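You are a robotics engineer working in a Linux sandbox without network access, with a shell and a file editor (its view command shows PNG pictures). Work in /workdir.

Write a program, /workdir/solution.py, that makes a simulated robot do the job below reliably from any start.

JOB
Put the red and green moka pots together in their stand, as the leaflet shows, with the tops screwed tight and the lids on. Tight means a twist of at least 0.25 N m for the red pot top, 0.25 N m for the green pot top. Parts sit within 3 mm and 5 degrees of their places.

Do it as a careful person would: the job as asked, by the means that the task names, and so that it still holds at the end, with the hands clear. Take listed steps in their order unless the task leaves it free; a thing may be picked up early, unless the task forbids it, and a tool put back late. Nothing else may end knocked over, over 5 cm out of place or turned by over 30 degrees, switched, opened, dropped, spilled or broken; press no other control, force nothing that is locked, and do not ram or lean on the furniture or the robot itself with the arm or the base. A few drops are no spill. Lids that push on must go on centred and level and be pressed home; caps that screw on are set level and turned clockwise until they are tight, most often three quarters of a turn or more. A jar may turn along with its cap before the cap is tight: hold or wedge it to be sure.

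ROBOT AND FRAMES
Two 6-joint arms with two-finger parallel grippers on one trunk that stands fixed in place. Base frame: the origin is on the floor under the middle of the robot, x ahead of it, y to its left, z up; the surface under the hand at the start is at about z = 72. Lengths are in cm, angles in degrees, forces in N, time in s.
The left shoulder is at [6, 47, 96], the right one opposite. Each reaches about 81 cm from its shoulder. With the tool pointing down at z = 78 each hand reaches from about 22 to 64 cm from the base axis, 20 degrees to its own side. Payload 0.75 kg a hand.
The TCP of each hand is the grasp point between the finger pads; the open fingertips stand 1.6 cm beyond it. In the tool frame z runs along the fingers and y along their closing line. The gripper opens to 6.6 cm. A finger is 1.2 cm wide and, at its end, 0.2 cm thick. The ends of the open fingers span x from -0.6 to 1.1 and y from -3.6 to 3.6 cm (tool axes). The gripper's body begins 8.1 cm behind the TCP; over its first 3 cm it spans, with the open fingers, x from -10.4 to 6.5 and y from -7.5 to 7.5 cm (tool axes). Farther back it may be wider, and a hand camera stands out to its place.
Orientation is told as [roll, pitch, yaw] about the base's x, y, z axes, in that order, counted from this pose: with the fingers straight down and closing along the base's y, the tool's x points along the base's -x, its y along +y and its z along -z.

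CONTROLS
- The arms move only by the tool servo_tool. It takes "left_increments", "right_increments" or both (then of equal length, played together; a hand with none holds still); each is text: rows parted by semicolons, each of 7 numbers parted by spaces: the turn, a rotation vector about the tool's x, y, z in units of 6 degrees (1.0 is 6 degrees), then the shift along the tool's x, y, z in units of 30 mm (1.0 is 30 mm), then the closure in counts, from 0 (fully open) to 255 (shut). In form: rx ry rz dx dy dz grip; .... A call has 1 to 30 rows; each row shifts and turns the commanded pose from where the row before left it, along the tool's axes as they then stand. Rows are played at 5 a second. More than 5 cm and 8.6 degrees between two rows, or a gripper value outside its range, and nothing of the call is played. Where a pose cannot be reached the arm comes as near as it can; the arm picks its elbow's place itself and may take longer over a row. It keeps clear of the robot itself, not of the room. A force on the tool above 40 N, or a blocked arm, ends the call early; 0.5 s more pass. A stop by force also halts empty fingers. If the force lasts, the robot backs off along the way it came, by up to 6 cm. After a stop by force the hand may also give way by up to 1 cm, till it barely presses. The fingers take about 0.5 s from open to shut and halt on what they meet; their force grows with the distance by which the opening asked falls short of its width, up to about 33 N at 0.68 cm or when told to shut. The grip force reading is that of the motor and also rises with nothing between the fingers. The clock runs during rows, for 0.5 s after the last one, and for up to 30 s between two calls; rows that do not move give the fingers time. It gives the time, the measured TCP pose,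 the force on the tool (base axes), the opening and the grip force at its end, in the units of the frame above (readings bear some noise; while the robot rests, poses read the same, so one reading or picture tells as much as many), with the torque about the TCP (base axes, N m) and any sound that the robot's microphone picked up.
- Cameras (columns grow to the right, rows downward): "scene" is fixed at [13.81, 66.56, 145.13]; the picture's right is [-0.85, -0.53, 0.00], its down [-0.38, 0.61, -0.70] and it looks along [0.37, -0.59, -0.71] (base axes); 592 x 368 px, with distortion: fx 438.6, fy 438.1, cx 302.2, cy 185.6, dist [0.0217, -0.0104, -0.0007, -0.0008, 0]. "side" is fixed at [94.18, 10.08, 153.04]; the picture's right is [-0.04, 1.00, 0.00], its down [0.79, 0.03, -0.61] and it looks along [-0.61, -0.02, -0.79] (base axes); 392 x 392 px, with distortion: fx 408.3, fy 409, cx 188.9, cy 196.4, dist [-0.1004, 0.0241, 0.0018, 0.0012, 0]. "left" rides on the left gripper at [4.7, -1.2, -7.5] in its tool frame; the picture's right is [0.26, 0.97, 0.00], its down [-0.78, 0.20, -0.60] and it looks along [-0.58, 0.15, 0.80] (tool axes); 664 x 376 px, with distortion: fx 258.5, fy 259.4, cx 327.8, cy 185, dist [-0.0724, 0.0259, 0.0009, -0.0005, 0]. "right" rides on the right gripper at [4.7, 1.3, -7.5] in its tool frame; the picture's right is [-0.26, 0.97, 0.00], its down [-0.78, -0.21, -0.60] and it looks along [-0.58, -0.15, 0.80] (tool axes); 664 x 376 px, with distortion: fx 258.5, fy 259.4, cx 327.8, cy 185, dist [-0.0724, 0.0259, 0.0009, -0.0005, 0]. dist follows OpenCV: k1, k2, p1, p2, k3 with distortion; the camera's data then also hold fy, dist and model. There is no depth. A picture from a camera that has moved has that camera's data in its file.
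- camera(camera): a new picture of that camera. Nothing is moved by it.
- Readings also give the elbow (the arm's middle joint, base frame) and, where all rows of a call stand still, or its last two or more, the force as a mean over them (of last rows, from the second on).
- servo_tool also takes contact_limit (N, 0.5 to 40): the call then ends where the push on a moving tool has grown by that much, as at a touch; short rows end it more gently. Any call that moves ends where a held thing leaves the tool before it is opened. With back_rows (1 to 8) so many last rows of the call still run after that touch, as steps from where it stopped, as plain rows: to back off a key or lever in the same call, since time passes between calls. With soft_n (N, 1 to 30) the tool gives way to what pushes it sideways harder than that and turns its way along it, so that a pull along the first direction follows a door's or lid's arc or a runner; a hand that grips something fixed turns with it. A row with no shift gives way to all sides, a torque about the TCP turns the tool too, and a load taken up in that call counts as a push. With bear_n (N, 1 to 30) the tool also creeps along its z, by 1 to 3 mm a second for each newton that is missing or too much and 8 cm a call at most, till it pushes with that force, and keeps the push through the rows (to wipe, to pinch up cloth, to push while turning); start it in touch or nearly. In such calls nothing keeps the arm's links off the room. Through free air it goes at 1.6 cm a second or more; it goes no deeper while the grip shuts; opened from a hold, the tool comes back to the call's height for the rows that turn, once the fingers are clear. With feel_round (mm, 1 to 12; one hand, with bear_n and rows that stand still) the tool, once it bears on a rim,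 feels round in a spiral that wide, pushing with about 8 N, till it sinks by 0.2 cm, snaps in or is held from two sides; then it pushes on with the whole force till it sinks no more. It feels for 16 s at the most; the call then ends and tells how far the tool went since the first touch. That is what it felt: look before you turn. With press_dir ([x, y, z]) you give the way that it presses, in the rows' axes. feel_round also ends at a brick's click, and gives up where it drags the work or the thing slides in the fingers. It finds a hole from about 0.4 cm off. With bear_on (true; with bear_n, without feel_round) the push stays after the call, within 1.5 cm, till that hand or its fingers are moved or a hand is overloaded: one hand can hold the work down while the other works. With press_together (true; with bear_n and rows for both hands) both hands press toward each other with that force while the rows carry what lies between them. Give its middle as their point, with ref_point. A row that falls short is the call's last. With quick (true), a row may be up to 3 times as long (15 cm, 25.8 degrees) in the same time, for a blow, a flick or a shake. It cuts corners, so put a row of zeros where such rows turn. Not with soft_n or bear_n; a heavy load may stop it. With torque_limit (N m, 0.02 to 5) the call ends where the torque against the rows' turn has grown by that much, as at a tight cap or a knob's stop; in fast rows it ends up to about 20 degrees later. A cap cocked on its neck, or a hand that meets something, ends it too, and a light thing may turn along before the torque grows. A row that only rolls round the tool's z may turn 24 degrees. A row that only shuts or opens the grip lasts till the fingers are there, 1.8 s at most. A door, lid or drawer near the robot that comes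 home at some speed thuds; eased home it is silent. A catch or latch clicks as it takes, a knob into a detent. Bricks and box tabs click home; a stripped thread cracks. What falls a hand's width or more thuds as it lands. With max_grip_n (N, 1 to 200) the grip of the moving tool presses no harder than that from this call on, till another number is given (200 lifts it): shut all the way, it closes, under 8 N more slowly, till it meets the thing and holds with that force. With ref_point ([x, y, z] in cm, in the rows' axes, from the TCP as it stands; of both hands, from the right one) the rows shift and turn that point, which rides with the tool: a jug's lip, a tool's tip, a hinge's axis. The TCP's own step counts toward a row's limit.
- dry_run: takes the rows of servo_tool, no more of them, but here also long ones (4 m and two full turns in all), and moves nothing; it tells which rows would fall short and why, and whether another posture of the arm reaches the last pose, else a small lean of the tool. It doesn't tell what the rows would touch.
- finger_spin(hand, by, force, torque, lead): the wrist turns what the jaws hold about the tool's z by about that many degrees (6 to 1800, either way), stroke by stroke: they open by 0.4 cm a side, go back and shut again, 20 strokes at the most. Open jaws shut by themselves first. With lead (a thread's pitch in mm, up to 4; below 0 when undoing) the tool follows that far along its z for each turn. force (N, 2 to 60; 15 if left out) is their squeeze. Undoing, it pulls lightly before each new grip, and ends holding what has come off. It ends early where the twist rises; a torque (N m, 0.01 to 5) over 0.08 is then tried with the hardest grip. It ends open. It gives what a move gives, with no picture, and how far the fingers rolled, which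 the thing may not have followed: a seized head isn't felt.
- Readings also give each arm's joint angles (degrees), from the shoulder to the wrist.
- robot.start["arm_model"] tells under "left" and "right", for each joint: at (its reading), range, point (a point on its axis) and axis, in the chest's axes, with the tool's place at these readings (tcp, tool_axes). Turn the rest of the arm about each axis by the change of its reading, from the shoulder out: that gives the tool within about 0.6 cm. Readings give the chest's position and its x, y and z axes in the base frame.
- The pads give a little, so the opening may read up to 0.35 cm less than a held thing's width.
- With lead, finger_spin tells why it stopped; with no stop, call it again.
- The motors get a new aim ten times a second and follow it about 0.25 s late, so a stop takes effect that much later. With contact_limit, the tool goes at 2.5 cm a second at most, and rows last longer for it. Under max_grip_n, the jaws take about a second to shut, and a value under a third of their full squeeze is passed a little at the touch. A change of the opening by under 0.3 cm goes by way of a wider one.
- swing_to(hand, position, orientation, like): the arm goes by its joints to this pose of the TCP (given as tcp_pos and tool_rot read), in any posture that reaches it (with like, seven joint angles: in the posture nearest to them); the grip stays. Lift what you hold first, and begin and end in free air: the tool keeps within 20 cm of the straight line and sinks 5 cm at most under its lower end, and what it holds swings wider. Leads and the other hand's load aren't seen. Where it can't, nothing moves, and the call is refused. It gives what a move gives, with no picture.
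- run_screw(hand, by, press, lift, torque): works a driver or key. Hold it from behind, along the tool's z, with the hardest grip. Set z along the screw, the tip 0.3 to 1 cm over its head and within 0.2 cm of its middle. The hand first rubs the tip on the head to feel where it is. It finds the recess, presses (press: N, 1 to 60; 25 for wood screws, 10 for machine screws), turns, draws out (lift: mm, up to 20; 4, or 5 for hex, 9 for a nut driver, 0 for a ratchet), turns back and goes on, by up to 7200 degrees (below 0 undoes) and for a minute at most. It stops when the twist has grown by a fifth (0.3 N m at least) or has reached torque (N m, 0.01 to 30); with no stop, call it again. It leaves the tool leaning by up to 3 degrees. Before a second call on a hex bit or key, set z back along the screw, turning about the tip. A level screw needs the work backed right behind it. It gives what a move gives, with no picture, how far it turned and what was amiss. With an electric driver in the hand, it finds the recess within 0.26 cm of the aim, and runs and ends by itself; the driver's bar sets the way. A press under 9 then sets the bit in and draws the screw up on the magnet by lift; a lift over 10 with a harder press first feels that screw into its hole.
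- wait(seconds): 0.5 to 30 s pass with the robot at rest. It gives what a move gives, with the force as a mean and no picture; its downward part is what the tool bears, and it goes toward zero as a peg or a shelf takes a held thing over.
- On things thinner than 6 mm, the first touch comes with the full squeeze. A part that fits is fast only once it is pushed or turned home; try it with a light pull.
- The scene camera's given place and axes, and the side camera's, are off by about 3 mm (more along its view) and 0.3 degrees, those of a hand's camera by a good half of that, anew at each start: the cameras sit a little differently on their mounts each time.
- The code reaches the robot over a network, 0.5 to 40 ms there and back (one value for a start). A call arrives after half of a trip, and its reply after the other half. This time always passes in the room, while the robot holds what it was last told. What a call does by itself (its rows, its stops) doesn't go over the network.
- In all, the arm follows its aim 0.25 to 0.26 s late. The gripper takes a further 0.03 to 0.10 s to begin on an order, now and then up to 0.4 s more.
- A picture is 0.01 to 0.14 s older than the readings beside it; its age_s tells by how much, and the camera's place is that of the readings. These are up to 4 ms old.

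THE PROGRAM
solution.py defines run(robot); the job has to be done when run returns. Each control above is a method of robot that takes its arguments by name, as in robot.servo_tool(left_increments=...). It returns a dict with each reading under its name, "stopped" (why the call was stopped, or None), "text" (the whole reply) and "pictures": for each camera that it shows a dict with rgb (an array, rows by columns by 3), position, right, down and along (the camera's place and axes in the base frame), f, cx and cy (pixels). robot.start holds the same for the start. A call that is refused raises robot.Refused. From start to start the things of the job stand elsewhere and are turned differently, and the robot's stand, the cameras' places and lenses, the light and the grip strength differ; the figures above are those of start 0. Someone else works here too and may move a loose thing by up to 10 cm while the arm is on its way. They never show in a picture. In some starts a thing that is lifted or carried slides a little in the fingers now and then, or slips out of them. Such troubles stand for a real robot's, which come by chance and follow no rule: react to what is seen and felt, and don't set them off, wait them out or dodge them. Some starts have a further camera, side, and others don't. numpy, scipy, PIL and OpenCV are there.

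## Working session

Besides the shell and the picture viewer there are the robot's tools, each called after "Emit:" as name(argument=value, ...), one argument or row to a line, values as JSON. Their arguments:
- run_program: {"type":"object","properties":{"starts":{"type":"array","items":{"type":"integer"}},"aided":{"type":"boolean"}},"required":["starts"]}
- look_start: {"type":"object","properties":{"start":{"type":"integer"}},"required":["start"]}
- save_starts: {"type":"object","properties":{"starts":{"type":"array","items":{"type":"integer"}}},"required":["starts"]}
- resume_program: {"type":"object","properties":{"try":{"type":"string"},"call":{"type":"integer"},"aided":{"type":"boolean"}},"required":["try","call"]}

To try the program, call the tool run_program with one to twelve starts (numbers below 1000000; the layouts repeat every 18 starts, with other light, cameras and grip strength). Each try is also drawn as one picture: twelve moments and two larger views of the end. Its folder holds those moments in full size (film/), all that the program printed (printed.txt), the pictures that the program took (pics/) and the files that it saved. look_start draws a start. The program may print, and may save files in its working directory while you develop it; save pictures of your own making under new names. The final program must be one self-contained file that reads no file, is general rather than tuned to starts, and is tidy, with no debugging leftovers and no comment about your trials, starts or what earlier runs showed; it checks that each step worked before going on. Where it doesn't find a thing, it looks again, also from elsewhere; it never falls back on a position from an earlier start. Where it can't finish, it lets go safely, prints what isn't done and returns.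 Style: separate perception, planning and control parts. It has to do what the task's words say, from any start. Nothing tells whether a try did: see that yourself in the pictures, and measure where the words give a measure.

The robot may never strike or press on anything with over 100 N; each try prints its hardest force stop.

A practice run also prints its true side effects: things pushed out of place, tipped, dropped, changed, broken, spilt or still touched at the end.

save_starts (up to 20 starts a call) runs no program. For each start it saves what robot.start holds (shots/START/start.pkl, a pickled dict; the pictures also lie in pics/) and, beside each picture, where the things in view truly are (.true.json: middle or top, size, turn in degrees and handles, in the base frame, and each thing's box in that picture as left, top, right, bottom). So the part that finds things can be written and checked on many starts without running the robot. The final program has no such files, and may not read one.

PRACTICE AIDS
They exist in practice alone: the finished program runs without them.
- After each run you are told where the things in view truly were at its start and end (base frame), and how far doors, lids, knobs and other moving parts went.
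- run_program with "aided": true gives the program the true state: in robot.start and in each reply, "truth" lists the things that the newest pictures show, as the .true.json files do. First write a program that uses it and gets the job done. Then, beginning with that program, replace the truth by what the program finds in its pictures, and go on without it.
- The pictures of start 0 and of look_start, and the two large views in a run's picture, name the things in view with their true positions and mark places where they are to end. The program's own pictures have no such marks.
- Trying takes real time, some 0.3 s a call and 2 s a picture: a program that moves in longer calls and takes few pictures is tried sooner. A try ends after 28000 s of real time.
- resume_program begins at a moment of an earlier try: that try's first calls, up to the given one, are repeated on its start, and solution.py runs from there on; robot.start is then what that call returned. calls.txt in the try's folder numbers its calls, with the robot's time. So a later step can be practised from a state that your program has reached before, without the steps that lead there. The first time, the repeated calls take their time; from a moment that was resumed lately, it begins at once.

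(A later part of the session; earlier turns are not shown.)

```bash
cd /workdir; ls; cat src/ORDER; wc -l src/*; cat build.sh; ls runs | tail -30
```

```text
build.sh
exp
final_1300.py
mont.py
pics
runs
shots
solution.py
src
src_0700
src_0800
src_0905
src_1235
src_1300
src_1350
start0
v
src/a_geometry.py src/a2_things.py src/b_view.py src/c_calib.py src/d_detect.py src/e_fallen.py src/p_plan.py src/x_arm.py src/y_job.py
     1 src/ORDER
    67 src/a2_things.py
   195 src/a_geometry.py
   216 src/b_view.py
   171 src/c_calib.py
   285 src/d_detect.py
    64 src/e_fallen.py
   418 src/p_plan.py
   246 src/x_arm.py
   467 src/y_job.py
  2130 total
#!/bin/bash
cd /workdir
CORE=$(ls src/*.py | sort -V | tr '\n' ' ')
case "$1" in
 core) cat $(cat src/ORDER) exp/dbg.py "${@:2}" > solution.py;;
 final) cat $(cat src/ORDER) > solution.py;;
esac
python3 -c "import ast;ast.parse(open('solution.py').read())"
032_start113
032_start114
032_start115
032_start116
032_start117
032_start118
032_start119
033_start110
033_start112
033_start113
033_start114
033_start115
033_start117
033_start118
033_start119
034_start120
034_start121
034_start122
034_start123
034_start124
034_start125
034_start126
034_start127
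035_start122
035_start123
035_start126
035_start128
035_start129
035_start130
035_start131
```

```bash
cd /workdir; cat src/y_job.py
```

```text
# ======================================================================================
# Control: the job
# ======================================================================================

MOST_STEPS, MOST_SETBACKS, MOST_STROKES = 100, 9, 9  # in the whole job, in one step and on one top
MOST_GAP = {"boiler": 0.65, "funnel": 0.95, "gasket": 0.3, "plate": 0.28, "top": 0.55, "lid": 0.38}  # to let go at
DROP_HEIGHT = 0.8  # a funnel is let go this far over its seat, where the fingers still clear the boiler
RUNNING_STROKES = 3  # more than the whole thread takes
RUNNING_PRESS, TIGHTENING_PRESS = 11.0, 20.0  # N on a top; they keep the boiler from turning along
MOST_PUSH = 30.0  # N as read; the push grows as the pot rolls along the pocket's wall
WEDGE_ROLL = rad(45)  # only within this roll do the fingers hold against a push across the arm
WEDGES = {0: 10.0, 4: 3.0, 8: 3.0}  # at these steps of the tightening, N more against the pocket's wall
SEATED_TWIST, MOST_TWIST = 0.12, 0.62  # N m
TIGHT_TWISTS = (0.42, 0.385, 0.35)  # N m with the wrist's friction, asked for in turn; a weak grip can't give the first


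class Setback(Exception):
    """A step didn't work. `lost` is the thing that has to be looked for, if there is one."""

    def __init__(self, text, lost=None):
        super().__init__(text)
        self.lost = lost


class Impasse(Exception):
    """The job can't be finished."""


class Job:
    def __init__(self, robot):
        self.readings = dict(robot.start)
        self.arms = {side: Arm(robot, self.readings, side) for side in ("left", "right")}
        self.arm = self.arms["right"]  # the one that is out over the board
        self.bench = self.planner = self.hold = self.stand_home = None
        self.drags, self.tight, self.screwed, self.to_inspect = [], set(), set(), list(SIZES)

    # ---------------------------------------------------------------------------- moving

    def hand_and_load(self):
        """Points round the hand and what it holds, in the tool frame, and the things that it holds."""
        points = hand_points(self.arm.opening)
        if self.hold is None:
            return points, []
        return np.vstack([points, self.hold.grasp.to_world(hull_points(self.hold.part.shape))]), [self.hold.part]

    def check_move(self, stopped):
        hold, arm = self.hold, self.arm
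        if hold and abs(arm.opening - hold.opening) > 0.45:
            hold.part.pose = arm.pose @ hold.grasp
            arm.rest(4)
            hold.opening = arm.opening
            if arm.opening < 0.15:
                self.hold = None
                arm.aim_opening(1.5)
            raise Setback(f"the {hold.part} slipped in the fingers", hold.part)
        if stopped:
            raise Setback(f"the {arm.side} arm was stopped: {stopped}")

    def travel(self, goal):
        arm = self.arm
        if self.planner is None:
            poses = arm.chain.line(arm.pose, goal, 4.0)
        else:
            poses = self.planner.route(arm.side, arm.pose, goal, *self.hand_and_load())
        self.check_move(arm.follow(poses, rest=1))
        miss = norm(arm.pose.point - poses[-1].point)
        if miss > 1.8:  # after a row that fell short, the robot goes on from another pose
            arm.forget_command()
        if miss > 3.0 and self.planner is not None:
            raise Setback(f"the {arm.side} hand didn't get where it was sent")

    def park(self):
        self.travel(parking_pose(self.arm.chain))

    def use(self, side):
        if side != self.arm.side:
            self.park()
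            self.arm = self.arms[side]
        return self.arm

    def look_from(self, pose):
        if self.planner is not None:
            pose = self.arm.chain.drawn_in(self.planner.raised(pose, *self.hand_and_load()), 1.0)
        self.travel(pose)
        return self.arm.look()

    def look_past_load(self, pose=None):
        view = self.arm.look() if pose is None else self.look_from(pose)
        if self.hold:
            view.hide((view.tool @ self.hold.grasp).to_world(hull_points(self.hold.part.shape)))
        return view

    # --------------------------------------------------------------------------- finding

    def look_over_board(self, middle):
        sides = [self.arm.side] + [side for side in self.arms if side != self.arm.side and not self.hold]
        return [self.look_past_load(pose) for side in sides for pose in survey_poses(self.use(side).chain, middle)]

    def first_survey(self):
        """Calibrates the arms and finds the board, the stand and the parts."""
        glimpse = glimpse_board([self.arms[name].view(picture) if name in self.arms else View(picture)
                                 for name, picture in self.readings["pictures"].items()])
        middle = np.array([45.0, 0.0, BOARD_HEIGHT]) if glimpse is None else glimpse.point
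        calibrations = {side: arm.calibration for side, arm in self.arms.items()}
        self.use("left")
        views = []
        for shift in SURVEY_SHIFTS:
            views += self.look_over_board(middle + shift)
            information = calibrate(views, calibrations)
            board = find_board(views)
            stand = board and find_stand(views, board.pose)
            if stand is None:
                continue
            board.pose.point[2], middle = stand.pose.point[2], board.pose.point
            parts = find_parts(views, board.pose, list(SHAPES.values()))
            if len(parts) == len(SHAPES):
                refine(views, calibrations, information, [stand, *parts.values()])
                board.pose.point[2] = stand.pose.point[2]
                self.bench, self.stand_home = Bench(board, stand, parts), stand.pose.point
                self.planner = Planner({side: arm.chain for side, arm in self.arms.items()}, self.bench)
                return
        raise Impasse("not all the things were found")

    def locate(self, thing, views, near=None):
        """Updates the place of a thing from the views. Tells whether it showed in them."""
        bench, board = self.bench, self.bench.board.pose
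        if thing is bench.stand:
            uppermost = [bench.base(size) for size in SIZES]
            found = find_loaded_stand(views, board, thing.pose, uppermost) if bench.placed else find_stand(views, board)
            if found:
                bench.move_stand(found.pose)
            return found is not None
        alike = [part for part in bench.loose() if part.shape.kind == thing.shape.kind
                 and (part is thing or near is None or norm((part.pose.point - near)[:2]) < 12.0)]
        others = [part for part in bench.parts.values() if part not in alike]
        found = find_parts(views, board, [part.shape for part in alike], others, RESTING_HEIGHTS, near)
        seated = replace(thing, pose=upright(bench.seat(thing.shape), thing.pose.yaw))
        if thing.shape not in found and norm((thing.pose.point - seated.pose.point)[:2]) < 3.0:
            if shows(views, board, seated):
                found[thing.shape] = seated
        if thing.shape in found:
            for shape, part in found.items():
                bench.parts[shape].pose = part.pose
        return thing.shape in found

    def search(self, thing, nearby):
        """Looks for a thing that isn't where it was: `nearby` first, then all over the board."""
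        if nearby:
            point = at_height(thing.pose.point, self.bench.floor)
            poses = search_poses(self.arm.chain, point, self.look_past_load())
            if self.locate(thing, [self.look_past_load(pose) for pose in poses], point):
                return
        for shift in SURVEY_SHIFTS[:2]:
            if self.locate(thing, self.look_over_board(self.bench.board.pose.point + shift)):
                return
        raise Impasse(f"the {thing} can't be found")

    def measure_stand(self, view):
        """Updates the stand's place. Tells whether it showed there, or None if it is hardly in view."""
        stand = self.bench.stand
        for shape in self.bench.placed:
            view.hide(self.bench.parts[shape].pose.to_world(hull_points(shape)))
        if view.sees(stand.pose.to_world(stand.outline.points)).mean() < 0.12:
            return None
        pose = measure(view, stand)
        if pose is not None:
            self.bench.move_stand(pose)
        return pose is not None

    def check_stand(self, view):
        if self.measure_stand(view) is False:
            raise Setback("the stand isn't where it was", self.bench.stand)

    def measure_base(self, view, size):
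        """Updates the place of the thing that the next part of a pot goes onto. Tells whether it showed."""
        base = self.bench.base(size)
        if base is self.bench.stand:
            return bool(self.measure_stand(view))
        pose = measure(view, as_seated(view, base))
        if pose is not None:
            self.bench.align_stack(size, replace(base, pose=pose).middle)
        return pose is not None

    def measure_hold(self, view):
        """Updates how the part sits in the hand, and leaves it out of the view. Tells whether it showed."""
        part = self.hold.part
        part.pose = view.tool @ self.hold.grasp
        pose = measure(view, part, span=0.6, rise=0.3, tilt=0.03, askew=True)
        if pose is not None:
            part.pose, self.hold.grasp = pose, view.tool.inverse @ pose
        view.hide(part.pose.to_world(hull_points(part.shape)))
        return pose is not None

    # ------------------------------------------------------------------ picking and placing

    def close_on(self, goal, depth, width, squeeze, thing):
        """Lowers the open fingers `depth` deep beside a thing, to `goal`, and grips it."""
        arm = self.arm
        room = np.clip((arm.opening - width) / 4, 0.1, 0.2)
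        self.check_move(arm.move(goal.shifted(UP * (depth + 0.9)), 0.7, fine=True))
        arm.settle(goal, FINGERTIP, within=0.7 * room)
        if arm.sink(goal, FINGERTIP, within=room, step=0.4) > 0.35:
            arm.rise(depth)
            raise Setback(f"the fingers met something on their way to the {thing}")
        arm.set_opening(0.0, squeeze)
        if abs(arm.opening - width) > 0.45:
            self.open_and_rise(depth)
            raise Setback(f"the fingers missed the {thing}", thing)

    def open_and_rise(self, depth):
        self.hold = None
        self.arm.relax()
        self.arm.set_opening(open_width(self.arm.opening + 0.1))
        self.arm.rise(depth + 0.3, FINGERTIP)

    def pick(self, part):
        """Takes a part, unless it turns out to sit in its place."""
        shape, move = part.shape, self.planner.move(part)
        if move is None:
            raise Impasse(f"no hand can bring the {part} to its place")
        arm = self.use(move.side)
        arm.aim_opening(open_width(shape.held_width))
        self.travel(hand_pose(shape, part.pose.point + UP * look_height(shape), move.pick_yaw, move.lean))
        pose = measure(arm.look(), part, tilt=0.02, askew=shape.kind == "lid")
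        if pose is None:
            raise Setback(f"the {part} isn't where it was", part)
        part.pose = pose
        if self.bench.settle(part):
            return
        foot = pose.to_world([0, 0, shape.held_height]) - UP * shape.held_height
        self.close_on(hand_pose(shape, foot, move.pick_yaw, move.lean), shape.overlap, shape.held_width,
                      shape.squeeze, part)
        self.hold = Hold(part, move, arm.pose.inverse @ pose, arm.opening, arm.look())
        self.measure_hold(self.hold.view)
        self.check_move(arm.rise(HOLDER_HEIGHT + 0.2 if shape.kind == "funnel" else 0.7, self.hold.grasp.point))

    def put(self):
        yaw = self.planner.seating_yaw(self.hold)
        if yaw is None:
            self.put_aside()
        else:
            self.put_in_place(yaw)

    def lower(self, foot, yaw, entry, depth):
        """Lowers the held part toward `foot` and `depth` beyond. Returns how high over it it ends."""
        hold, shape = self.hold, self.hold.part.shape
        goal = hold.hand_pose(foot, yaw)
        fitting = hold.grasp.to_world([0, 0, shape.height if shape.kind == "funnel" else 0.0])
        self.travel(goal.shifted(UP * (entry + 1.1)))
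        self.arm.settle(goal, fitting)
        gap = self.arm.sink(goal.shifted(-UP * depth), fitting) - depth
        self.check_move(None)
        hold.part.pose = self.arm.pose @ hold.grasp
        return gap

    def let_go(self):
        """Lets go of the held part and measures where it then lies."""
        part, arm = self.hold.part, self.arm
        self.open_and_rise(part.shape.overlap)
        self.check_move(arm.move(arm.pose.shifted(UP * 2.5), 1.0, fine=True, rest=1))
        pose = measure(arm.look(), part, rise=0.3, tilt=0.05, askew=part.shape.kind == "lid")
        if pose is None:
            raise Setback(f"the {part} didn't stay where it was put", part)
        part.pose = pose

    def put_aside(self):
        """Sets the held part down on a free spot of the board."""
        hold = self.hold
        place = self.planner.resting_place(hold)
        if place is None:
            raise Impasse(f"there is no room to set the {hold.part} down")
        spot, yaw = place
        slide = hold.part.shape.overlap + 0.5  # the most that the part can have slid down
        held = self.measure_hold(self.look_from(hold.hand_pose(spot + UP * (slide + 2.0), yaw)))
        self.lower(spot, yaw, 0.3 if held else slide, 0.6)
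        hold.part.pose = upright(at_height(hold.part.pose.point, spot[2]), hold.part.pose.yaw)
        self.let_go()

    def line_up(self, yaw):
        """Measures the held part and the thing that it goes onto, in one picture."""
        hold, bench = self.hold, self.bench
        shape, base = hold.part.shape, bench.base(hold.part.shape.size)
        points, load = self.hand_and_load()
        above = self.planner.raised(hold.hand_pose(bench.seat(shape), yaw), points, load)
        for pose in self.planner.peek_poses(self.arm.side, above, points, hold.view, base, load):
            self.travel(pose)
            view = self.arm.look()
            held = self.measure_hold(view)
            if held and self.measure_base(view, shape.size):
                return
        if held:
            raise Setback(f"the {base} isn't where it was", bench.stand)
        raise Setback(f"the {hold.part} isn't in the hand as it was", hold.part)

    def put_in_place(self, yaw):
        hold, arm, bench = self.hold, self.arm, self.bench
        part, shape = hold.part, hold.part.shape
        self.line_up(yaw)
        drop = DROP_HEIGHT * (shape.kind == "funnel")
        aside = 0.08 * level(hold.misses * rad(137)) * (hold.misses > 1)
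        gap = self.lower(bench.seat(shape) + aside + UP * drop, yaw, shape.entry - drop, 0.0 if drop else 0.6)
        if gap > MOST_GAP[shape.kind]:
            hold.misses += 1
            arm.rise(shape.entry, hold.grasp.point)
            raise Setback(f"the {part} didn't go in")
        if drop or gap < -0.45:  # no touch has told that the pot is under it
            self.check_stand(self.look_past_load())
        part.pose = Pose(at_height(part.pose.point, bench.seat(shape)[2]), part.pose.axes)
        if shape.kind in ("gasket", "plate", "lid"):
            arm.press(8.0)
        self.let_go()
        if not bench.settle(part):
            raise Setback(f"the {part} doesn't sit right")

    def drag_stand(self, shift):
        """Slides the stand by a pinch on the wall of an empty pocket."""
        stand, grip = self.bench.stand, self.planner.stand_grip(shift)
        if grip is None:
            self.drags.append(np.zeros(3))
            return
        side, goal, width = grip
        local = stand.pose.inverse @ goal
        arm = self.use(side)
        arm.aim_opening(open_width(width))
        self.check_stand(self.look_from(goal.shifted(UP * 7.0)))
        self.close_on(stand.pose @ local, 0.7, width, 20, stand)
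        start = arm.pose
        for share in (0.5, 1.0):
            if arm.move(start.shifted(shift * share), 0.5, fine=True):
                break
        self.drags.append(at_height(arm.pose.point - start.point, 0.0))
        self.bench.move_stand(stand.pose.shifted(self.drags[-1]))
        self.open_and_rise(0.7)
        self.check_stand(self.look_from(arm.pose.shifted(UP * 6.0)))

    # -------------------------------------------------------------------------- screwing

    def look_at_top(self, top):
        """Measures where a top sits on its boiler, and where its handle points."""
        shape, arm = top.shape, self.use(self.planner.screwing_side(top.pose.point)[0])
        arm.aim_opening(OPEN_WIDTH)
        view = self.look_from(self.planner.screwing_grip(arm.side, top).shifted(UP * shape.height))
        pose = measure(view, top, rise=0.3, tilt=0.02)
        if pose is None:
            raise Setback(f"the {top} isn't where it was", top)
        middle = replace(top, pose=pose).middle
        top.pose = upright(at_height(middle, pose.point[2]), handle_yaw([view], shape, middle - UP * shape.height))
        self.bench.align_stack(shape.size, middle)

    def run_down(self):
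        """Turns the gripped top as far as the wrist allows. Tells whether it began to resist."""
        self.arm.press(RUNNING_PRESS)
        return bool(self.arm.roll(self.arm.roll_room, torque_limit=SEATED_TWIST))

    def tighten(self, twist):
        """Turns the gripped top on, with its boiler wedged in the pocket. Tells whether it bore that twist."""
        arm, twists = self.arm, []
        if arm.roll(arm.roll_angle - WEDGE_ROLL):
            return False
        arm.press(TIGHTENING_PRESS)
        start, across = arm.pose.point, level(arm.chain.heading(arm.pose.point) + np.pi / 2)
        across *= math.copysign(1.0, across @ (self.stand_home - self.bench.stand.pose.point))
        for step in range(round((arm.roll_angle + WEDGE_ROLL) / rad(7))):
            if step in WEDGES and arm.bear(WEDGES[step] * across, below=7.0):
                break
            if arm.push > MOST_PUSH and arm.bear((arm.push - MOST_PUSH + 3.0) * UP):
                break
            if not arm.still_presses() or arm.roll(rad(7), rest=3) or not arm.still_presses():
                break
            if norm((arm.pose.point - start)[:2]) > 0.8:
                break
            twists.append(arm.twist)
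            if (step >= 6 and np.mean(twists[-3:]) > twist) or (step >= 1 and min(twists[-2:]) > MOST_TWIST):
                return True
        return False

    def screw(self, top):
        """Screws a top tight, stroke by stroke, and then turns the pot so that its handle points the right way."""
        shape, depth = top.shape, top.shape.height - COLLAR_HEIGHT
        twists = itertools.chain(TIGHT_TWISTS, itertools.repeat(TIGHT_TWISTS[-1]))
        for stroke in range(MOST_STROKES):
            self.look_at_top(top)
            if shape in self.tight and not self.planner.handle_turn(top):
                break
            arm = self.arm
            self.close_on(self.planner.screwing_grip(arm.side, top), depth - 0.4, shape.held_width - 0.25, 200, top)
            grasp = arm.pose.inverse @ top.pose
            if shape not in self.tight and (stroke >= RUNNING_STROKES or self.run_down()):
                if arm.roll_angle > WEDGE_ROLL / 2 and self.tighten(next(twists)):
                    self.tight.add(shape)
            if shape in self.tight:
                arm.relax()
                arm.roll(min(self.planner.handle_turn(replace(top, pose=arm.pose @ grasp)), arm.roll_room))
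            top.pose = upright(top.pose.point, (arm.pose @ grasp).yaw)
            self.bench.align_stack(shape.size, (arm.pose @ grasp).point)
            self.open_and_rise(depth)
        self.screwed.add(shape)

    # ----------------------------------------------------------------------- the whole job

    def step(self):
        """Does the next thing that has to be done. Returns False when nothing is left."""
        bench = self.bench
        tops = [bench.parts[shape] for shape in bench.placed - self.screwed if shape.kind == "top"]
        may_drag = not bench.placed and len(self.drags) < 2
        if self.hold:
            self.put()
        elif tops:
            self.screw(tops[0])
        elif may_drag and (shift := self.planner.stand_shift(self.stand_home, sum(self.drags))).any():
            self.drag_stand(shift)
        elif bench.loose():
            self.pick(bench.loose()[0])
        elif self.to_inspect:
            bench.doubt(self.to_inspect.pop())
        else:
            return False
        return True

    def recover(self, setback, count):
        """Gets ready to try again after the `count`th setback in a step."""
        if self.hold and setback.lost is self.hold.part:
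            self.put_aside()
        elif setback.lost:
            self.search(self.bench.stand if setback.lost.shape in self.bench.placed else setback.lost, count != 3)
        if self.hold and count % 2 == 0:
            self.bench.doubt(self.hold.part.shape.size)

    def work(self):
        self.first_survey()
        counts, pending = collections.Counter(), None
        for _ in range(MOST_STEPS):
            try:
                if pending:
                    self.recover(*pending)
                    pending = None
                if not self.step():
                    return
            except Setback as setback:
                print(f"Setback: {setback}")
                progress = len(self.bench.placed) + len(self.screwed)
                counts[progress] += 1
                pending = setback, counts[progress]
                if counts[progress] > MOST_SETBACKS:
                    raise Impasse(str(setback)) from setback
        raise Impasse("the job makes no progress")

    def free_hand(self):
        if self.hold:
            self.put_aside()

    def left_undone(self):
        """What isn't done yet, in words."""
        placed = self.bench.placed if self.bench else set()
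        return ([f"the {shape} isn't in its place" for shape in SHAPES.values() if shape not in placed]
                + [f"the {shape} isn't tight" for shape in placed - self.tight if shape.kind == "top"])


def run(robot):
    job = Job(robot)
    for task in (job.work, job.free_hand, job.park):
        try:
            task()
        except (Impasse, Setback, robot.Refused) as error:
            print(f"Stopped: {error}")
    undone = job.left_undone()
    print("Not done: " + "; ".join(undone) if undone else "Both pots are put together.")
```

```bash
cd /workdir; cat src/a_geometry.py src/a2_things.py
```

```text
import collections
import itertools
import math
from dataclasses import dataclass, replace

import cv2
import numpy as np
from scipy import ndimage, sparse
from scipy.optimize import linear_sum_assignment
from scipy.sparse import csgraph
from scipy.spatial.transform import Rotation

# ======================================================================================
# Geometry and kinematics (cm and radians, unless a name or comment says degrees)
# ======================================================================================

UP = np.array([0.0, 0.0, 1.0])
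TOOL_DOWN = np.diag([-1.0, 1.0, -1.0])
MOVING_JOINTS = [0, 1, 3, 4, 5, 6]
rad, deg, norm = np.radians, np.degrees, np.linalg.norm
ROLL_RANGE = rad(166)  # of the last joint, either way, with some to spare
LEAST_BEND = rad(12)   # of the wrist, which can't follow when it is nearly straight


def turn(vector):
    """Rotation matrix of a rotation vector."""
    return cv2.Rodrigues(np.asarray(vector, float))[0]


def turn_of(matrix):
    """Rotation vector of a rotation matrix."""
    return Rotation.from_matrix(matrix).as_rotvec()


def nearest_rotation(matrix):
    left, _, right = np.linalg.svd(matrix)
    return left @ right


def unit(vectors):
    return vectors / norm(vectors, axis=-1, keepdims=True)


def wrap(angle):
    return (angle + np.pi) % (2 * np.pi) - np.pi


def bearing(vector):
    return math.atan2(vector[1], vector[0])


def level(angle):
    """Level unit vector with this bearing."""
    return np.array([math.cos(angle), math.sin(angle), 0.0])


def at_height(point, z):
    return np.array([point[0], point[1], z], float)


def hand_yaw(axes):
    """The bearing that the hand's camera faces."""
    return bearing(axes[:, 1]) - np.pi / 2


def hand_axes(yaw, lean=0.0):
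    """Tool axes with the camera facing `yaw` and the fingers leaning that way by `lean`."""
    return turn(UP * yaw) @ turn([0.0, -lean, 0.0]) @ TOOL_DOWN


@dataclass
class Pose:
    point: np.ndarray
    axes: np.ndarray

    def to_world(self, local):
        return self.point + np.asarray(local) @ self.axes.T

    def to_local(self, world):
        return (np.asarray(world) - self.point) @ self.axes

    def shifted(self, shift):
        return Pose(self.point + shift, self.axes)

    def turned(self, vector, about):
        rotation = turn(vector)
        return Pose(about + rotation @ (self.point - about), rotation @ self.axes)

    def __matmul__(self, local):
        return Pose(self.to_world(local.point), self.axes @ local.axes)

    @property
    def inverse(self):
        return Pose(-self.point @ self.axes, self.axes.T)

    @property
    def yaw(self):
        return bearing(self.axes[:, 0])

    @property
    def tilt(self):
        return math.acos(min(1.0, abs(self.axes[2, 2])))

    def error_to(self, other):
        return np.r_[other.point - self.point, turn_of(other.axes @ self.axes.T)]


def upright(point, yaw=0.0):
    return Pose(np.array(point, float), turn(UP * yaw))


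class Chain:
    """The six joints of one arm."""

    def __init__(self, model, chest):
        self.home = rad(np.array(model["at"])[MOVING_JOINTS])
        self.limits = rad(np.array(model["range"])[MOVING_JOINTS])
        self.points = chest.to_world(np.array(model["point"])[MOVING_JOINTS])
        axes = np.array(model["axis"])[MOVING_JOINTS] @ chest.axes.T
        self.axes = axes / norm(axes, axis=1)[:, None]
        tool_axes = nearest_rotation(chest.axes @ np.array(model["tool_axes"]).T)
        self.tool = Pose(chest.to_world(model["tcp"]), tool_axes)
        self.shoulder, elbow, wrist = self.points[[1, 2, 4]]
        self.span = norm(elbow - self.shoulder) + norm(wrist - elbow)
        self.hand_length = norm(self.tool.point - wrist)

    def state(self, joints):
        """Tool pose, Jacobian and a point on each joint's axis."""
        rotation, shift = np.eye(3), np.zeros(3)
        axes, points = np.zeros((6, 3)), np.zeros((6, 3))
        for i in range(6):
            axes[i], points[i] = rotation @ self.axes[i], rotation @ self.points[i] + shift
            rotation = rotation @ turn(self.axes[i] * (joints[i] - self.home[i]))
            shift = points[i] - rotation @ self.points[i]
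        pose = Pose(rotation @ self.tool.point + shift, rotation @ self.tool.axes)
        return pose, np.vstack([np.cross(axes, pose.point - points).T, axes.T]), points

    def pose(self, joints):
        return self.state(joints)[0]

    def solve(self, pose, seed):
        """Joint angles near `seed` that bring the tool to `pose`, or as near as they can."""
        joints = np.array(seed, float)
        for _ in range(40):
            reached, jacobian, _ = self.state(joints)
            error = reached.error_to(pose)
            if np.abs(error).max() < 1e-5:
                break
            step = np.linalg.solve(jacobian.T @ jacobian + 1e-4 * np.eye(6), jacobian.T @ error)
            joints = np.clip(joints + step * min(1.0, 0.25 / np.abs(step).max()), *self.limits.T)
        return joints

    def wrist(self, pose):
        return pose.point - self.hand_length * pose.axes[:, 2]

    def slack(self, pose):
        """How much farther the arm could stretch with the hand turned as in `pose`."""
        return self.span - norm(self.wrist(pose) - self.shoulder)

    def bend(self, pose):
        """How far the hand is bent down from the forearm's line."""
        offset, along = self.wrist(pose) - self.shoulder, pose.axes[:, 2]
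        forearm = math.atan2(offset[2], norm(offset[:2])) - math.acos(min(1.0, norm(offset) / self.span))
        return forearm - math.atan2(along[2], along @ level(bearing(offset)))

    def heading(self, point):
        return bearing(point - self.shoulder)

    def roll(self, pose):
        """About the angle of the last joint in `pose`."""
        return wrap(hand_yaw(pose.axes) - self.heading(self.wrist(pose)))

    def line(self, start, end, step):
        """Poses on the straight way, `step` cm apart, with the roll kept inside the wrist's range."""
        swing = self.roll(end) - self.roll(start)
        swing += wrap(self.heading(self.wrist(end)) - self.heading(self.wrist(start)))
        tilt, shift = turn_of(turn(-UP * swing) @ end.axes @ start.axes.T), end.point - start.point
        count = max(1, math.ceil(norm(shift) / step), math.ceil(math.hypot(swing, norm(tilt)) / rad(7.0)))
        poses = [Pose(start.point + shift * share, turn(UP * swing * share) @ turn(tilt * share) @ start.axes)
                 for share in np.arange(1, count + 1) / count]
        return [self.drawn_in(self.bent(pose), 0.5) for pose in poses]

    def bent(self, pose):
        """The pose, with the hand pointing farther down if the wrist would be nearly straight."""
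        while (lack := LEAST_BEND - self.bend(pose)) > rad(0.5):
            pose = pose.turned(level(self.heading(self.wrist(pose)) + np.pi / 2) * lack, pose.point)
        return pose

    def drawn_in(self, pose, slack):
        """The pose, shifted toward the shoulder if the arm would have less slack than that."""
        offset = self.wrist(pose) - self.shoulder
        excess = norm(offset[:2]) - math.sqrt(max((self.span - slack) ** 2 - offset[2] ** 2, 0.0))
        return pose.shifted(-level(bearing(offset)) * max(excess, 0.0))


# ======================================================================================
# The things of the job
# ======================================================================================

SIZES = ("large", "small")  # the red pot and the green pot
KINDS = ("boiler", "funnel", "gasket", "plate", "top", "lid")  # in the leaflet's order


@dataclass(frozen=True)
class Shape:
    """A round part. Heights count from its foot."""
    kind: str
    size: str
    radius: float
    height: float
    rings: tuple        # radius and height of the edges that show from above
    profile: tuple      # the same for the corners of its side, if it is tall enough to fall over
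    seat: float         # height of its foot over the board when it has been set in its place
    entry: float        # how far over its seat it meets the part under it
    held_width: float
    held_height: float  # where the pads touch it
    tip_height: float   # of the fingertips when they hold it
    squeeze: float      # N

    def __str__(self):
        return f"{self.size} {self.kind}"

    @property
    def overlap(self):
        """How far the fingers reach down beside it."""
        return self.height - self.tip_height


def pot_shapes(size):
    neck, tall, top = (2.4, 6.2, 7.4) if size == "large" else (2.0, 5.4, 6.4)
    cup, rim = tall - 0.92, tall + 1.5
    return [
        Shape("boiler", size, neck + 0.6, tall, ((neck + 0.02, tall), (neck - 0.22, tall)),
              ((neck + 0.55, 0.05), (neck + 0.6, tall - 2.5), (neck + 0.1, tall - 1.5), (neck + 0.02, tall)),
              1.5, 0.9, 2 * neck + 1.1, tall - 2.2, tall - 2.8, 20),
        Shape("funnel", size, neck, cup, ((neck + 0.035, cup), (neck - 0.36, cup)),
              ((0.45, 0.0), (0.45, cup - 2.6), (neck - 0.3, cup - 1.7), (neck - 0.25, cup)),
              2.5, 3.0, 2 * neck - 0.15, cup - 0.05, cup - 0.55, 15),
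        Shape("gasket", size, neck + 0.25, 0.8, ((neck + 0.27, 0.78), (neck - 0.44, 0.55)), (),
              rim - 0.3, 0.4, 2 * neck + 0.45, 0.5, 0.18, 18),
        Shape("plate", size, neck - 0.15, 1.2, ((neck - 0.15, 0.15),), (),
              rim + 0.3, 0.3, 1.1, 0.85, 0.4, 18),
        Shape("top", size, neck + 0.7, top, ((neck + 0.71, top), (neck + 0.47, top), (0.42, top - 1.2)),
              ((neck + 0.63, 0.0), (neck + 0.63, 1.9), (neck + 0.68, top)),
              rim - 0.85, 1.4, 2 * neck + 1.3, top - 0.3, top - 2.4, 30),
        Shape("lid", size, neck + 0.7, 3.1, ((neck + 0.7, 0.8), (0.57, 3.1)), (),
              rim + top - 2.0, 0.7, 1.5, 2.6, 1.8, 20)]


SHAPES = {(shape.kind, size): shape for size in SIZES for shape in pot_shapes(size)}
HANDLE_LENGTH = 3.2  # beyond a top's rim
COLLAR_HEIGHT = 2.0  # of the wider foot of a top, on which the fingertips can press

STAND_SIZE, POCKET_FLOOR = (21.0, 8.4, 2.4), 1.5
POCKETS = {"large": (-6.0, 3.07), "small": (6.0, 2.67)}  # place along the stand, radius

BOARD_SIZE = (54.0, 33.0)
HOLDERS = ((5.0, -11.5, 0.0), (-5.0, -11.5, 0.0))  # on the board, for the funnels
RAILS = ((14.0, -11.5, 0.0), (-14.0, -11.5, 0.0))  # on the board, for the filter plates
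HOLDER_RADIUS, HOLDER_HEIGHT, RAIL_HEIGHT = 1.5, 1.6, 0.7
```

```bash
cd /workdir; cat src/b_view.py src/e_fallen.py
```

```text
# ======================================================================================
# Perception: pictures and edges
# ======================================================================================

# Outline of the finger on the tool's +y side, with y counted from its pad.
FINGER_OUTLINE = np.array(
    [(x, y, 1.65) for x in (-0.6, 0.8) for y in (0.0, 0.3)]
    + [(x, y, -3.7) for x in (-2.9, 1.3) for y in (0.3, 2.2)]
    + [(1.9, 1.2, -3.7), (1.9, 2.6, -3.7)]
    + [(x, y, -6.0) for x in (-3.5, 1.6) for y in (0.3, 4.0)])


def sample(image, pixels):
    """Bilinear samples of an image at an array of (column, row) places."""
    flat = np.asarray(pixels, np.float32).reshape(-1, 2)
    padded = np.vstack([flat, np.zeros((-len(flat) % 512, 2), np.float32)]).reshape(-1, 512, 2)
    values = cv2.remap(image, padded, None, cv2.INTER_LINEAR, borderMode=cv2.BORDER_CONSTANT)
    values = values.reshape(-1, *image.shape[2:])[:len(flat)]
    return values.reshape(pixels.shape[:-1] + image.shape[2:])


class View:
    """A picture and the camera that took it."""

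    def __init__(self, picture):
        self.rgb = np.ascontiguousarray(picture["rgb"])
        self.focal = np.array([picture["f"], picture.get("fy", picture["f"])], float)
        self.middle = np.array([picture["cx"], picture["cy"]], float)
        self.distortion = np.array(picture.get("dist", np.zeros(5)), float)
        axes = nearest_rotation(np.array([picture[k] for k in ("right", "down", "along")]).T)
        self.camera = Pose(np.array(picture["position"], float), axes)
        self.tone = cv2.GaussianBlur(self.rgb.astype(np.float32) / 255, (0, 0), 0.6) ** 0.7
        self.free = np.zeros(self.rgb.shape[:2], np.float32)  # 1 where the picture shows the room
        self.free[4:-4, 4:-4] = 1

    def hide(self, points):
        """Leaves the convex thing with these corner points out of the picture's free part."""
        hull = cv2.convexHull(self.project(points).round().astype(np.int32))
        cv2.fillConvexPoly(self.free, hull, 0)
        cv2.polylines(self.free, [hull], True, 0, 6)

    def project(self, points):
        local = self.camera.to_local(points)
        depth = np.maximum(local[..., 2], 0.05)
        x, y = local[..., 0] / depth, local[..., 1] / depth
        r2 = np.minimum(x * x + y * y, 9.0)
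        k1, k2, p1, p2, k3 = self.distortion
        gain = 1 + r2 * (k1 + r2 * (k2 + r2 * k3))
        bent = np.stack([x * gain + 2 * p1 * x * y + p2 * (r2 + 2 * x * x),
                         y * gain + p1 * (r2 + 2 * y * y) + 2 * p2 * x * y], -1)
        return np.clip(bent * self.focal + self.middle, -4000, 4000)

    def undistort(self, pixels):
        matrix = np.diag(np.r_[self.focal, 1.0])
        matrix[:2, 2] = self.middle
        pixels = np.asarray(pixels, float).reshape(-1, 1, 2)
        flat = cv2.undistortPointsIter(pixels, matrix, self.distortion, None, None, (3, 30, 1e-8))
        return flat.reshape(-1, 2)

    def sees(self, points):
        return sample(self.free, self.project(points)) > 0.99

    def normals(self, points, tangents):
        """Pixels of points on a curve and the curve's normals in the picture."""
        pixels = self.project(points)
        along = self.project(points + 0.01 * tangents) - pixels
        along /= norm(along, axis=-1, keepdims=True) + 1e-12
        return pixels, np.stack([-along[..., 1], along[..., 0]], -1)

    def trace(self, points, tangents, reach):
        """Looks for the edge within `reach` pixels of each point on a curve."""
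        pixels, normals = self.normals(points, tangents)
        steps = np.arange(-reach - 0.75, reach + 0.8, 0.25)
        profile = sample(self.tone, pixels[:, None] + steps[:, None] * normals[:, None])
        change, steps = profile[:, 4:] - profile[:, :-4], steps[2:-2]
        strength = norm(change, axis=2)
        peak = np.zeros(strength.shape, bool)
        peak[:, 1:-1] = (strength[:, 1:-1] >= strength[:, :-2]) & (strength[:, 1:-1] > strength[:, 2:])
        merit = peak * np.sqrt(strength) * np.exp(-0.5 * (steps / reach) ** 2)
        rows, best = np.arange(len(points)), np.clip(merit.argmax(1), 1, len(steps) - 2)
        before, top, after = (strength[rows, best + k] for k in (-1, 0, 1))
        fine = np.clip(0.5 * (before - after) / (before - 2 * top + after - 1e-9), -1, 1)
        visible = sample(self.free, pixels) > 0.99
        found = visible & (merit.max(1) > 0)
        slope = np.stack([((self.project(points + 0.01 * axis) - pixels) * normals).sum(1) / 0.01
                          for axis in np.eye(3)], 1)
        glare = visible & (profile.min(axis=(1, 2)) > 0.97)
        return Trace(steps[best] + 0.25 * fine, slope, top * found, np.sign(change[rows, best].sum(1)), visible, glare)


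class HandView(View):
    """A hand camera's picture, with the arm's readings when it was taken."""

    def __init__(self, picture, side, joints, read_tool, opening):
        super().__init__(picture)
        self.side, self.joints, self.tool = side, joints, read_tool
        self.mount = Pose(read_tool.to_local(self.camera.point), read_tool.axes.T @ self.camera.axes)
        for sign in (1, -1):
            self.hide(read_tool.to_world((FINGER_OUTLINE + [0, opening / 2, 0]) * [1, sign, 1]))


@dataclass
class Trace:
    offset: np.ndarray    # pixels from each point to its edge
    slope: np.ndarray     # pixels that the point moves that way for a cm along x, y and z
    strength: np.ndarray
    sign: np.ndarray      # 1 where the picture gets brighter that way
    visible: np.ndarray
    glare: np.ndarray     # where the picture is too bright to show an edge


def edge_weights(strength, miss, reach):
    return strength ** 2 / (strength ** 2 + 0.04 ** 2) / (1 + (miss / (0.4 * reach)) ** 2) ** 2


@dataclass
class Outline:
    """Edges of a thing as points with tangents, in the thing's own frame."""
    points: np.ndarray
    tangents: np.ndarray

    @staticmethod
    def rings(rings, spacing=0.2):
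        points, tangents = [], []
        for radius, height in rings:
            count = max(16, int(2 * np.pi * radius / spacing))
            angle = np.arange(count) * 2 * np.pi / count
            cos, sin, one = np.cos(angle), np.sin(angle), np.ones(count)
            points.append(np.c_[radius * cos, radius * sin, height * one])
            tangents.append(np.c_[-sin, cos, 0 * one])
        return Outline(np.vstack(points), np.vstack(tangents))

    @staticmethod
    def lines(lines, spacing):
        points, tangents = [], []
        for start, end in np.array(lines, float):
            count = max(1, int(norm(end - start) / spacing))
            points.append(start + (np.arange(count)[:, None] + 0.5) / count * (end - start))
            tangents.append(np.tile(unit(end - start), (count, 1)))
        return Outline(np.vstack(points), np.vstack(tangents))

    @staticmethod
    def rectangle(length, width, height, spacing):
        corners = np.array([(1, 1, 1), (-1, 1, 1), (-1, -1, 1), (1, -1, 1)]) * [length / 2, width / 2, height]
        return Outline.lines(list(zip(corners, np.roll(corners, -1, 0))), spacing)

    def shifted(self, shift):
        return Outline(self.points + shift, self.tangents)

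    def __add__(self, other):
        return Outline(np.vstack([self.points, other.points]), np.vstack([self.tangents, other.tangents]))


@dataclass
class Fit:
    pose: Pose
    support: float  # share of the visible outline that lies on an edge
    seen: float     # share of the outline that is visible


def edge_merits(view, points, tangents, blur=1.0):
    """How well each point, with its tangent, lies on an edge in the view, and whether it is in view."""
    pixels, normals = view.normals(points, tangents)
    soft = cv2.GaussianBlur(view.tone, (0, 0), blur) * blur
    slope_x, slope_y = (sample(cv2.Sobel(soft, -1, *order), pixels) for order in ((1, 0), (0, 1)))
    across = norm(slope_x * normals[..., :1] + slope_y * normals[..., 1:], axis=-1)
    along = norm(slope_x * normals[..., 1:] - slope_y * normals[..., :1], axis=-1)
    visible = sample(view.free, pixels) > 0.99
    return visible * (across - 2 * along).clip(0) / (across + 0.25), visible


def edge_scores(views, points, tangents):
    """How well each row of points, with their tangents, lies on edges in the views."""
    total, count = np.sum([edge_merits(view, points, tangents) for view in views], axis=(0, 3))
    return total / (count + 0.25 * points.shape[1])


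def search_outline(view, outline, pose, span, step=0.07):
    """The few level shifts of `pose`, within `span`, at which the outline lies best on edges."""
    ticks = np.arange(-span, span + 1e-6, step)
    shifts = np.stack(np.meshgrid(ticks, ticks, [0.0]), -1).reshape(-1, 1, 3)
    scores = edge_scores([view], pose.to_world(outline.points[::2]) + shifts, outline.tangents[::2] @ pose.axes.T)
    peaks = scores * (scores == ndimage.maximum_filter(scores.reshape(len(ticks), -1), 3).ravel())
    return [pose.shifted(shift) for shift in shifts[np.argsort(-peaks)[:3], 0]]


def fit_outline(views, outline, pose, spread, reaches=(4, 3, 2, 1.5, 1.5)):
    """Refines `pose` so that the outline lies on the edges in the views.

    `spread` is how far the pose may be off: three shifts and three turns along its own axes.
    Bright things bleed into dark ones in a picture; that shift is fitted along with the pose.
    """
    start, bleed = pose, 0.1
    frame = np.kron(np.eye(2), start.axes)
    prior = np.zeros((7, 7))
    prior[:6, :6] = frame @ np.diag(1 / np.square(spread)) @ frame.T
    prior[6, 6] = 1 / 0.1 ** 2
    for reach in reaches:
        points, tangents = pose.to_world(outline.points), outline.tangents @ pose.axes.T
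        traces = [view.trace(points, tangents, reach) for view in views]
        rows = np.vstack([np.c_[trace.slope, np.cross(points - pose.point, trace.slope), -trace.sign]
                          for trace in traces])
        offset = np.concatenate([trace.offset for trace in traces])
        strength = np.concatenate([trace.strength for trace in traces])
        wanted = np.r_[pose.error_to(start), 0.1]
        step = np.r_[np.zeros(6), bleed]
        for _ in range(4):
            weighted = rows.T * edge_weights(strength, offset - rows @ step, reach)
            step = np.linalg.solve(weighted @ rows + prior, weighted @ offset + prior @ wanted)
        pose, bleed = Pose(pose.point + step[:3], turn(step[3:6]) @ pose.axes), step[6]
    visible = np.concatenate([trace.visible for trace in traces])
    hits = (np.abs(offset - rows @ step) < 0.6) & (strength > 0.025)
    glare = sum(trace.glare.sum() for trace in traces)
    return Fit(pose, hits.sum() / max(visible.sum() - 0.7 * glare, 1), visible.mean())



# ======================================================================================
# Perception: parts that have fallen over
# ======================================================================================

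METAL = (-0.2, 0.0, 0.0)


class Contour:
    """The edges that a round part shows to a camera, whichever way it lies."""

    def __init__(self, shape, spacing):
        corners = np.array([(0.0, *corner) for corner in shape.profile])
        sides = Outline.lines([line for side in (corners, corners * [1, -1, 1]) for line in zip(side, side[1:])], spacing)
        self.outline, self.faces = sides, np.tile([1.0, 0.0, -0.7], (2, len(sides.points), 1))
        for ring, end, side in [(shape.profile[0], -1, 1), (shape.profile[-2], 0, 1),
                                (shape.rings[0], 1, 1), (shape.rings[1], 1, 0)]:
            outline = Outline.rings([ring], spacing)
            faces = np.broadcast_arrays(UP * end, outline.points * [side, side, 0])
            self.outline, self.faces = self.outline + outline, np.hstack([self.faces, faces])

    def facing(self, eye, feet, axes):
        """For rows of feet and axes: the edges' points and tangents, and which of them show from `eye`."""
        across = unit(np.cross(axes, eye - feet))
        frames = np.stack([np.cross(across, axes), across, axes], 1)
        eyes = np.einsum("nij,nj->ni", frames, eye - feet)
        shown = np.any([eyes @ faces.T > (faces * self.outline.points).sum(1) for faces in self.faces], axis=0)
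        return feet[:, None] + self.outline.points @ frames, self.outline.tangents @ frames, shown

    def scores(self, views, feet, axes, blur):
        """How well the edges lie on edges in the views, for rows of feet and axes."""
        total, count = 0.0, 0.0
        for view in views:
            points, tangents, shown = self.facing(view.camera.point, feet, axes)
            merits, visible = edge_merits(view, points, tangents, blur)
            total, count = total + (merits * shown).sum(1), count + (visible * shown).sum(1)
        return total / (count + 0.5 * len(self.outline.points))


def colour_merits(views, places, tint):
    """How much of the tint, and how little of the board, the views show at each place."""
    total, count = 0.0, 0.5
    for view in views:
        merit = np.float32(likeness(view.tint, tint) * (1 - likeness(view.tint * [1, 1, 0], BOARD_TINT)))
        visible = view.sees(places)
        total, count = total + visible * sample(cv2.blur(merit, (25, 25)), view.project(places)).clip(0) ** 0.5, count + visible
    return total / count


def find_fallen(views, board, shape, places):
    """The pose of a part that lies any way up, about one of the places, and how well it shows."""
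    views, random = balanced(views, board), np.random.default_rng(0)
    tint, mark = {"boiler": (METAL, 0.5), "funnel": (COFFEE, 1.0), "top": (PAINT[shape.size], 0.6)}[shape.kind]
    places = random.choice(places[np.argsort(-colour_merits(views, places, tint))[:1000]], 12000)
    axes, contour = unit(random.normal(UP * 0.4, 1.0, places.shape)), Contour(shape, 1.0)
    for blur in (5.0, 4.0, 3.0, 2.2, 1.5, 1.0, 1.0):
        scores = contour.scores(views, places - axes * mark * shape.height, axes, blur)
        best = np.argsort(-scores)[:round(12 * blur)]
        place, axis = places[best[0]], axes[best[0]]
        best = np.repeat(best, 40)
        places, axes = random.normal(places[best], 0.07 * blur), unit(random.normal(axes[best], 0.03 * blur))
    across = unit(np.cross(UP, axis))
    return Pose(place - axis * mark * shape.height, np.c_[np.cross(across, axis), across, axis]), scores.max()
```

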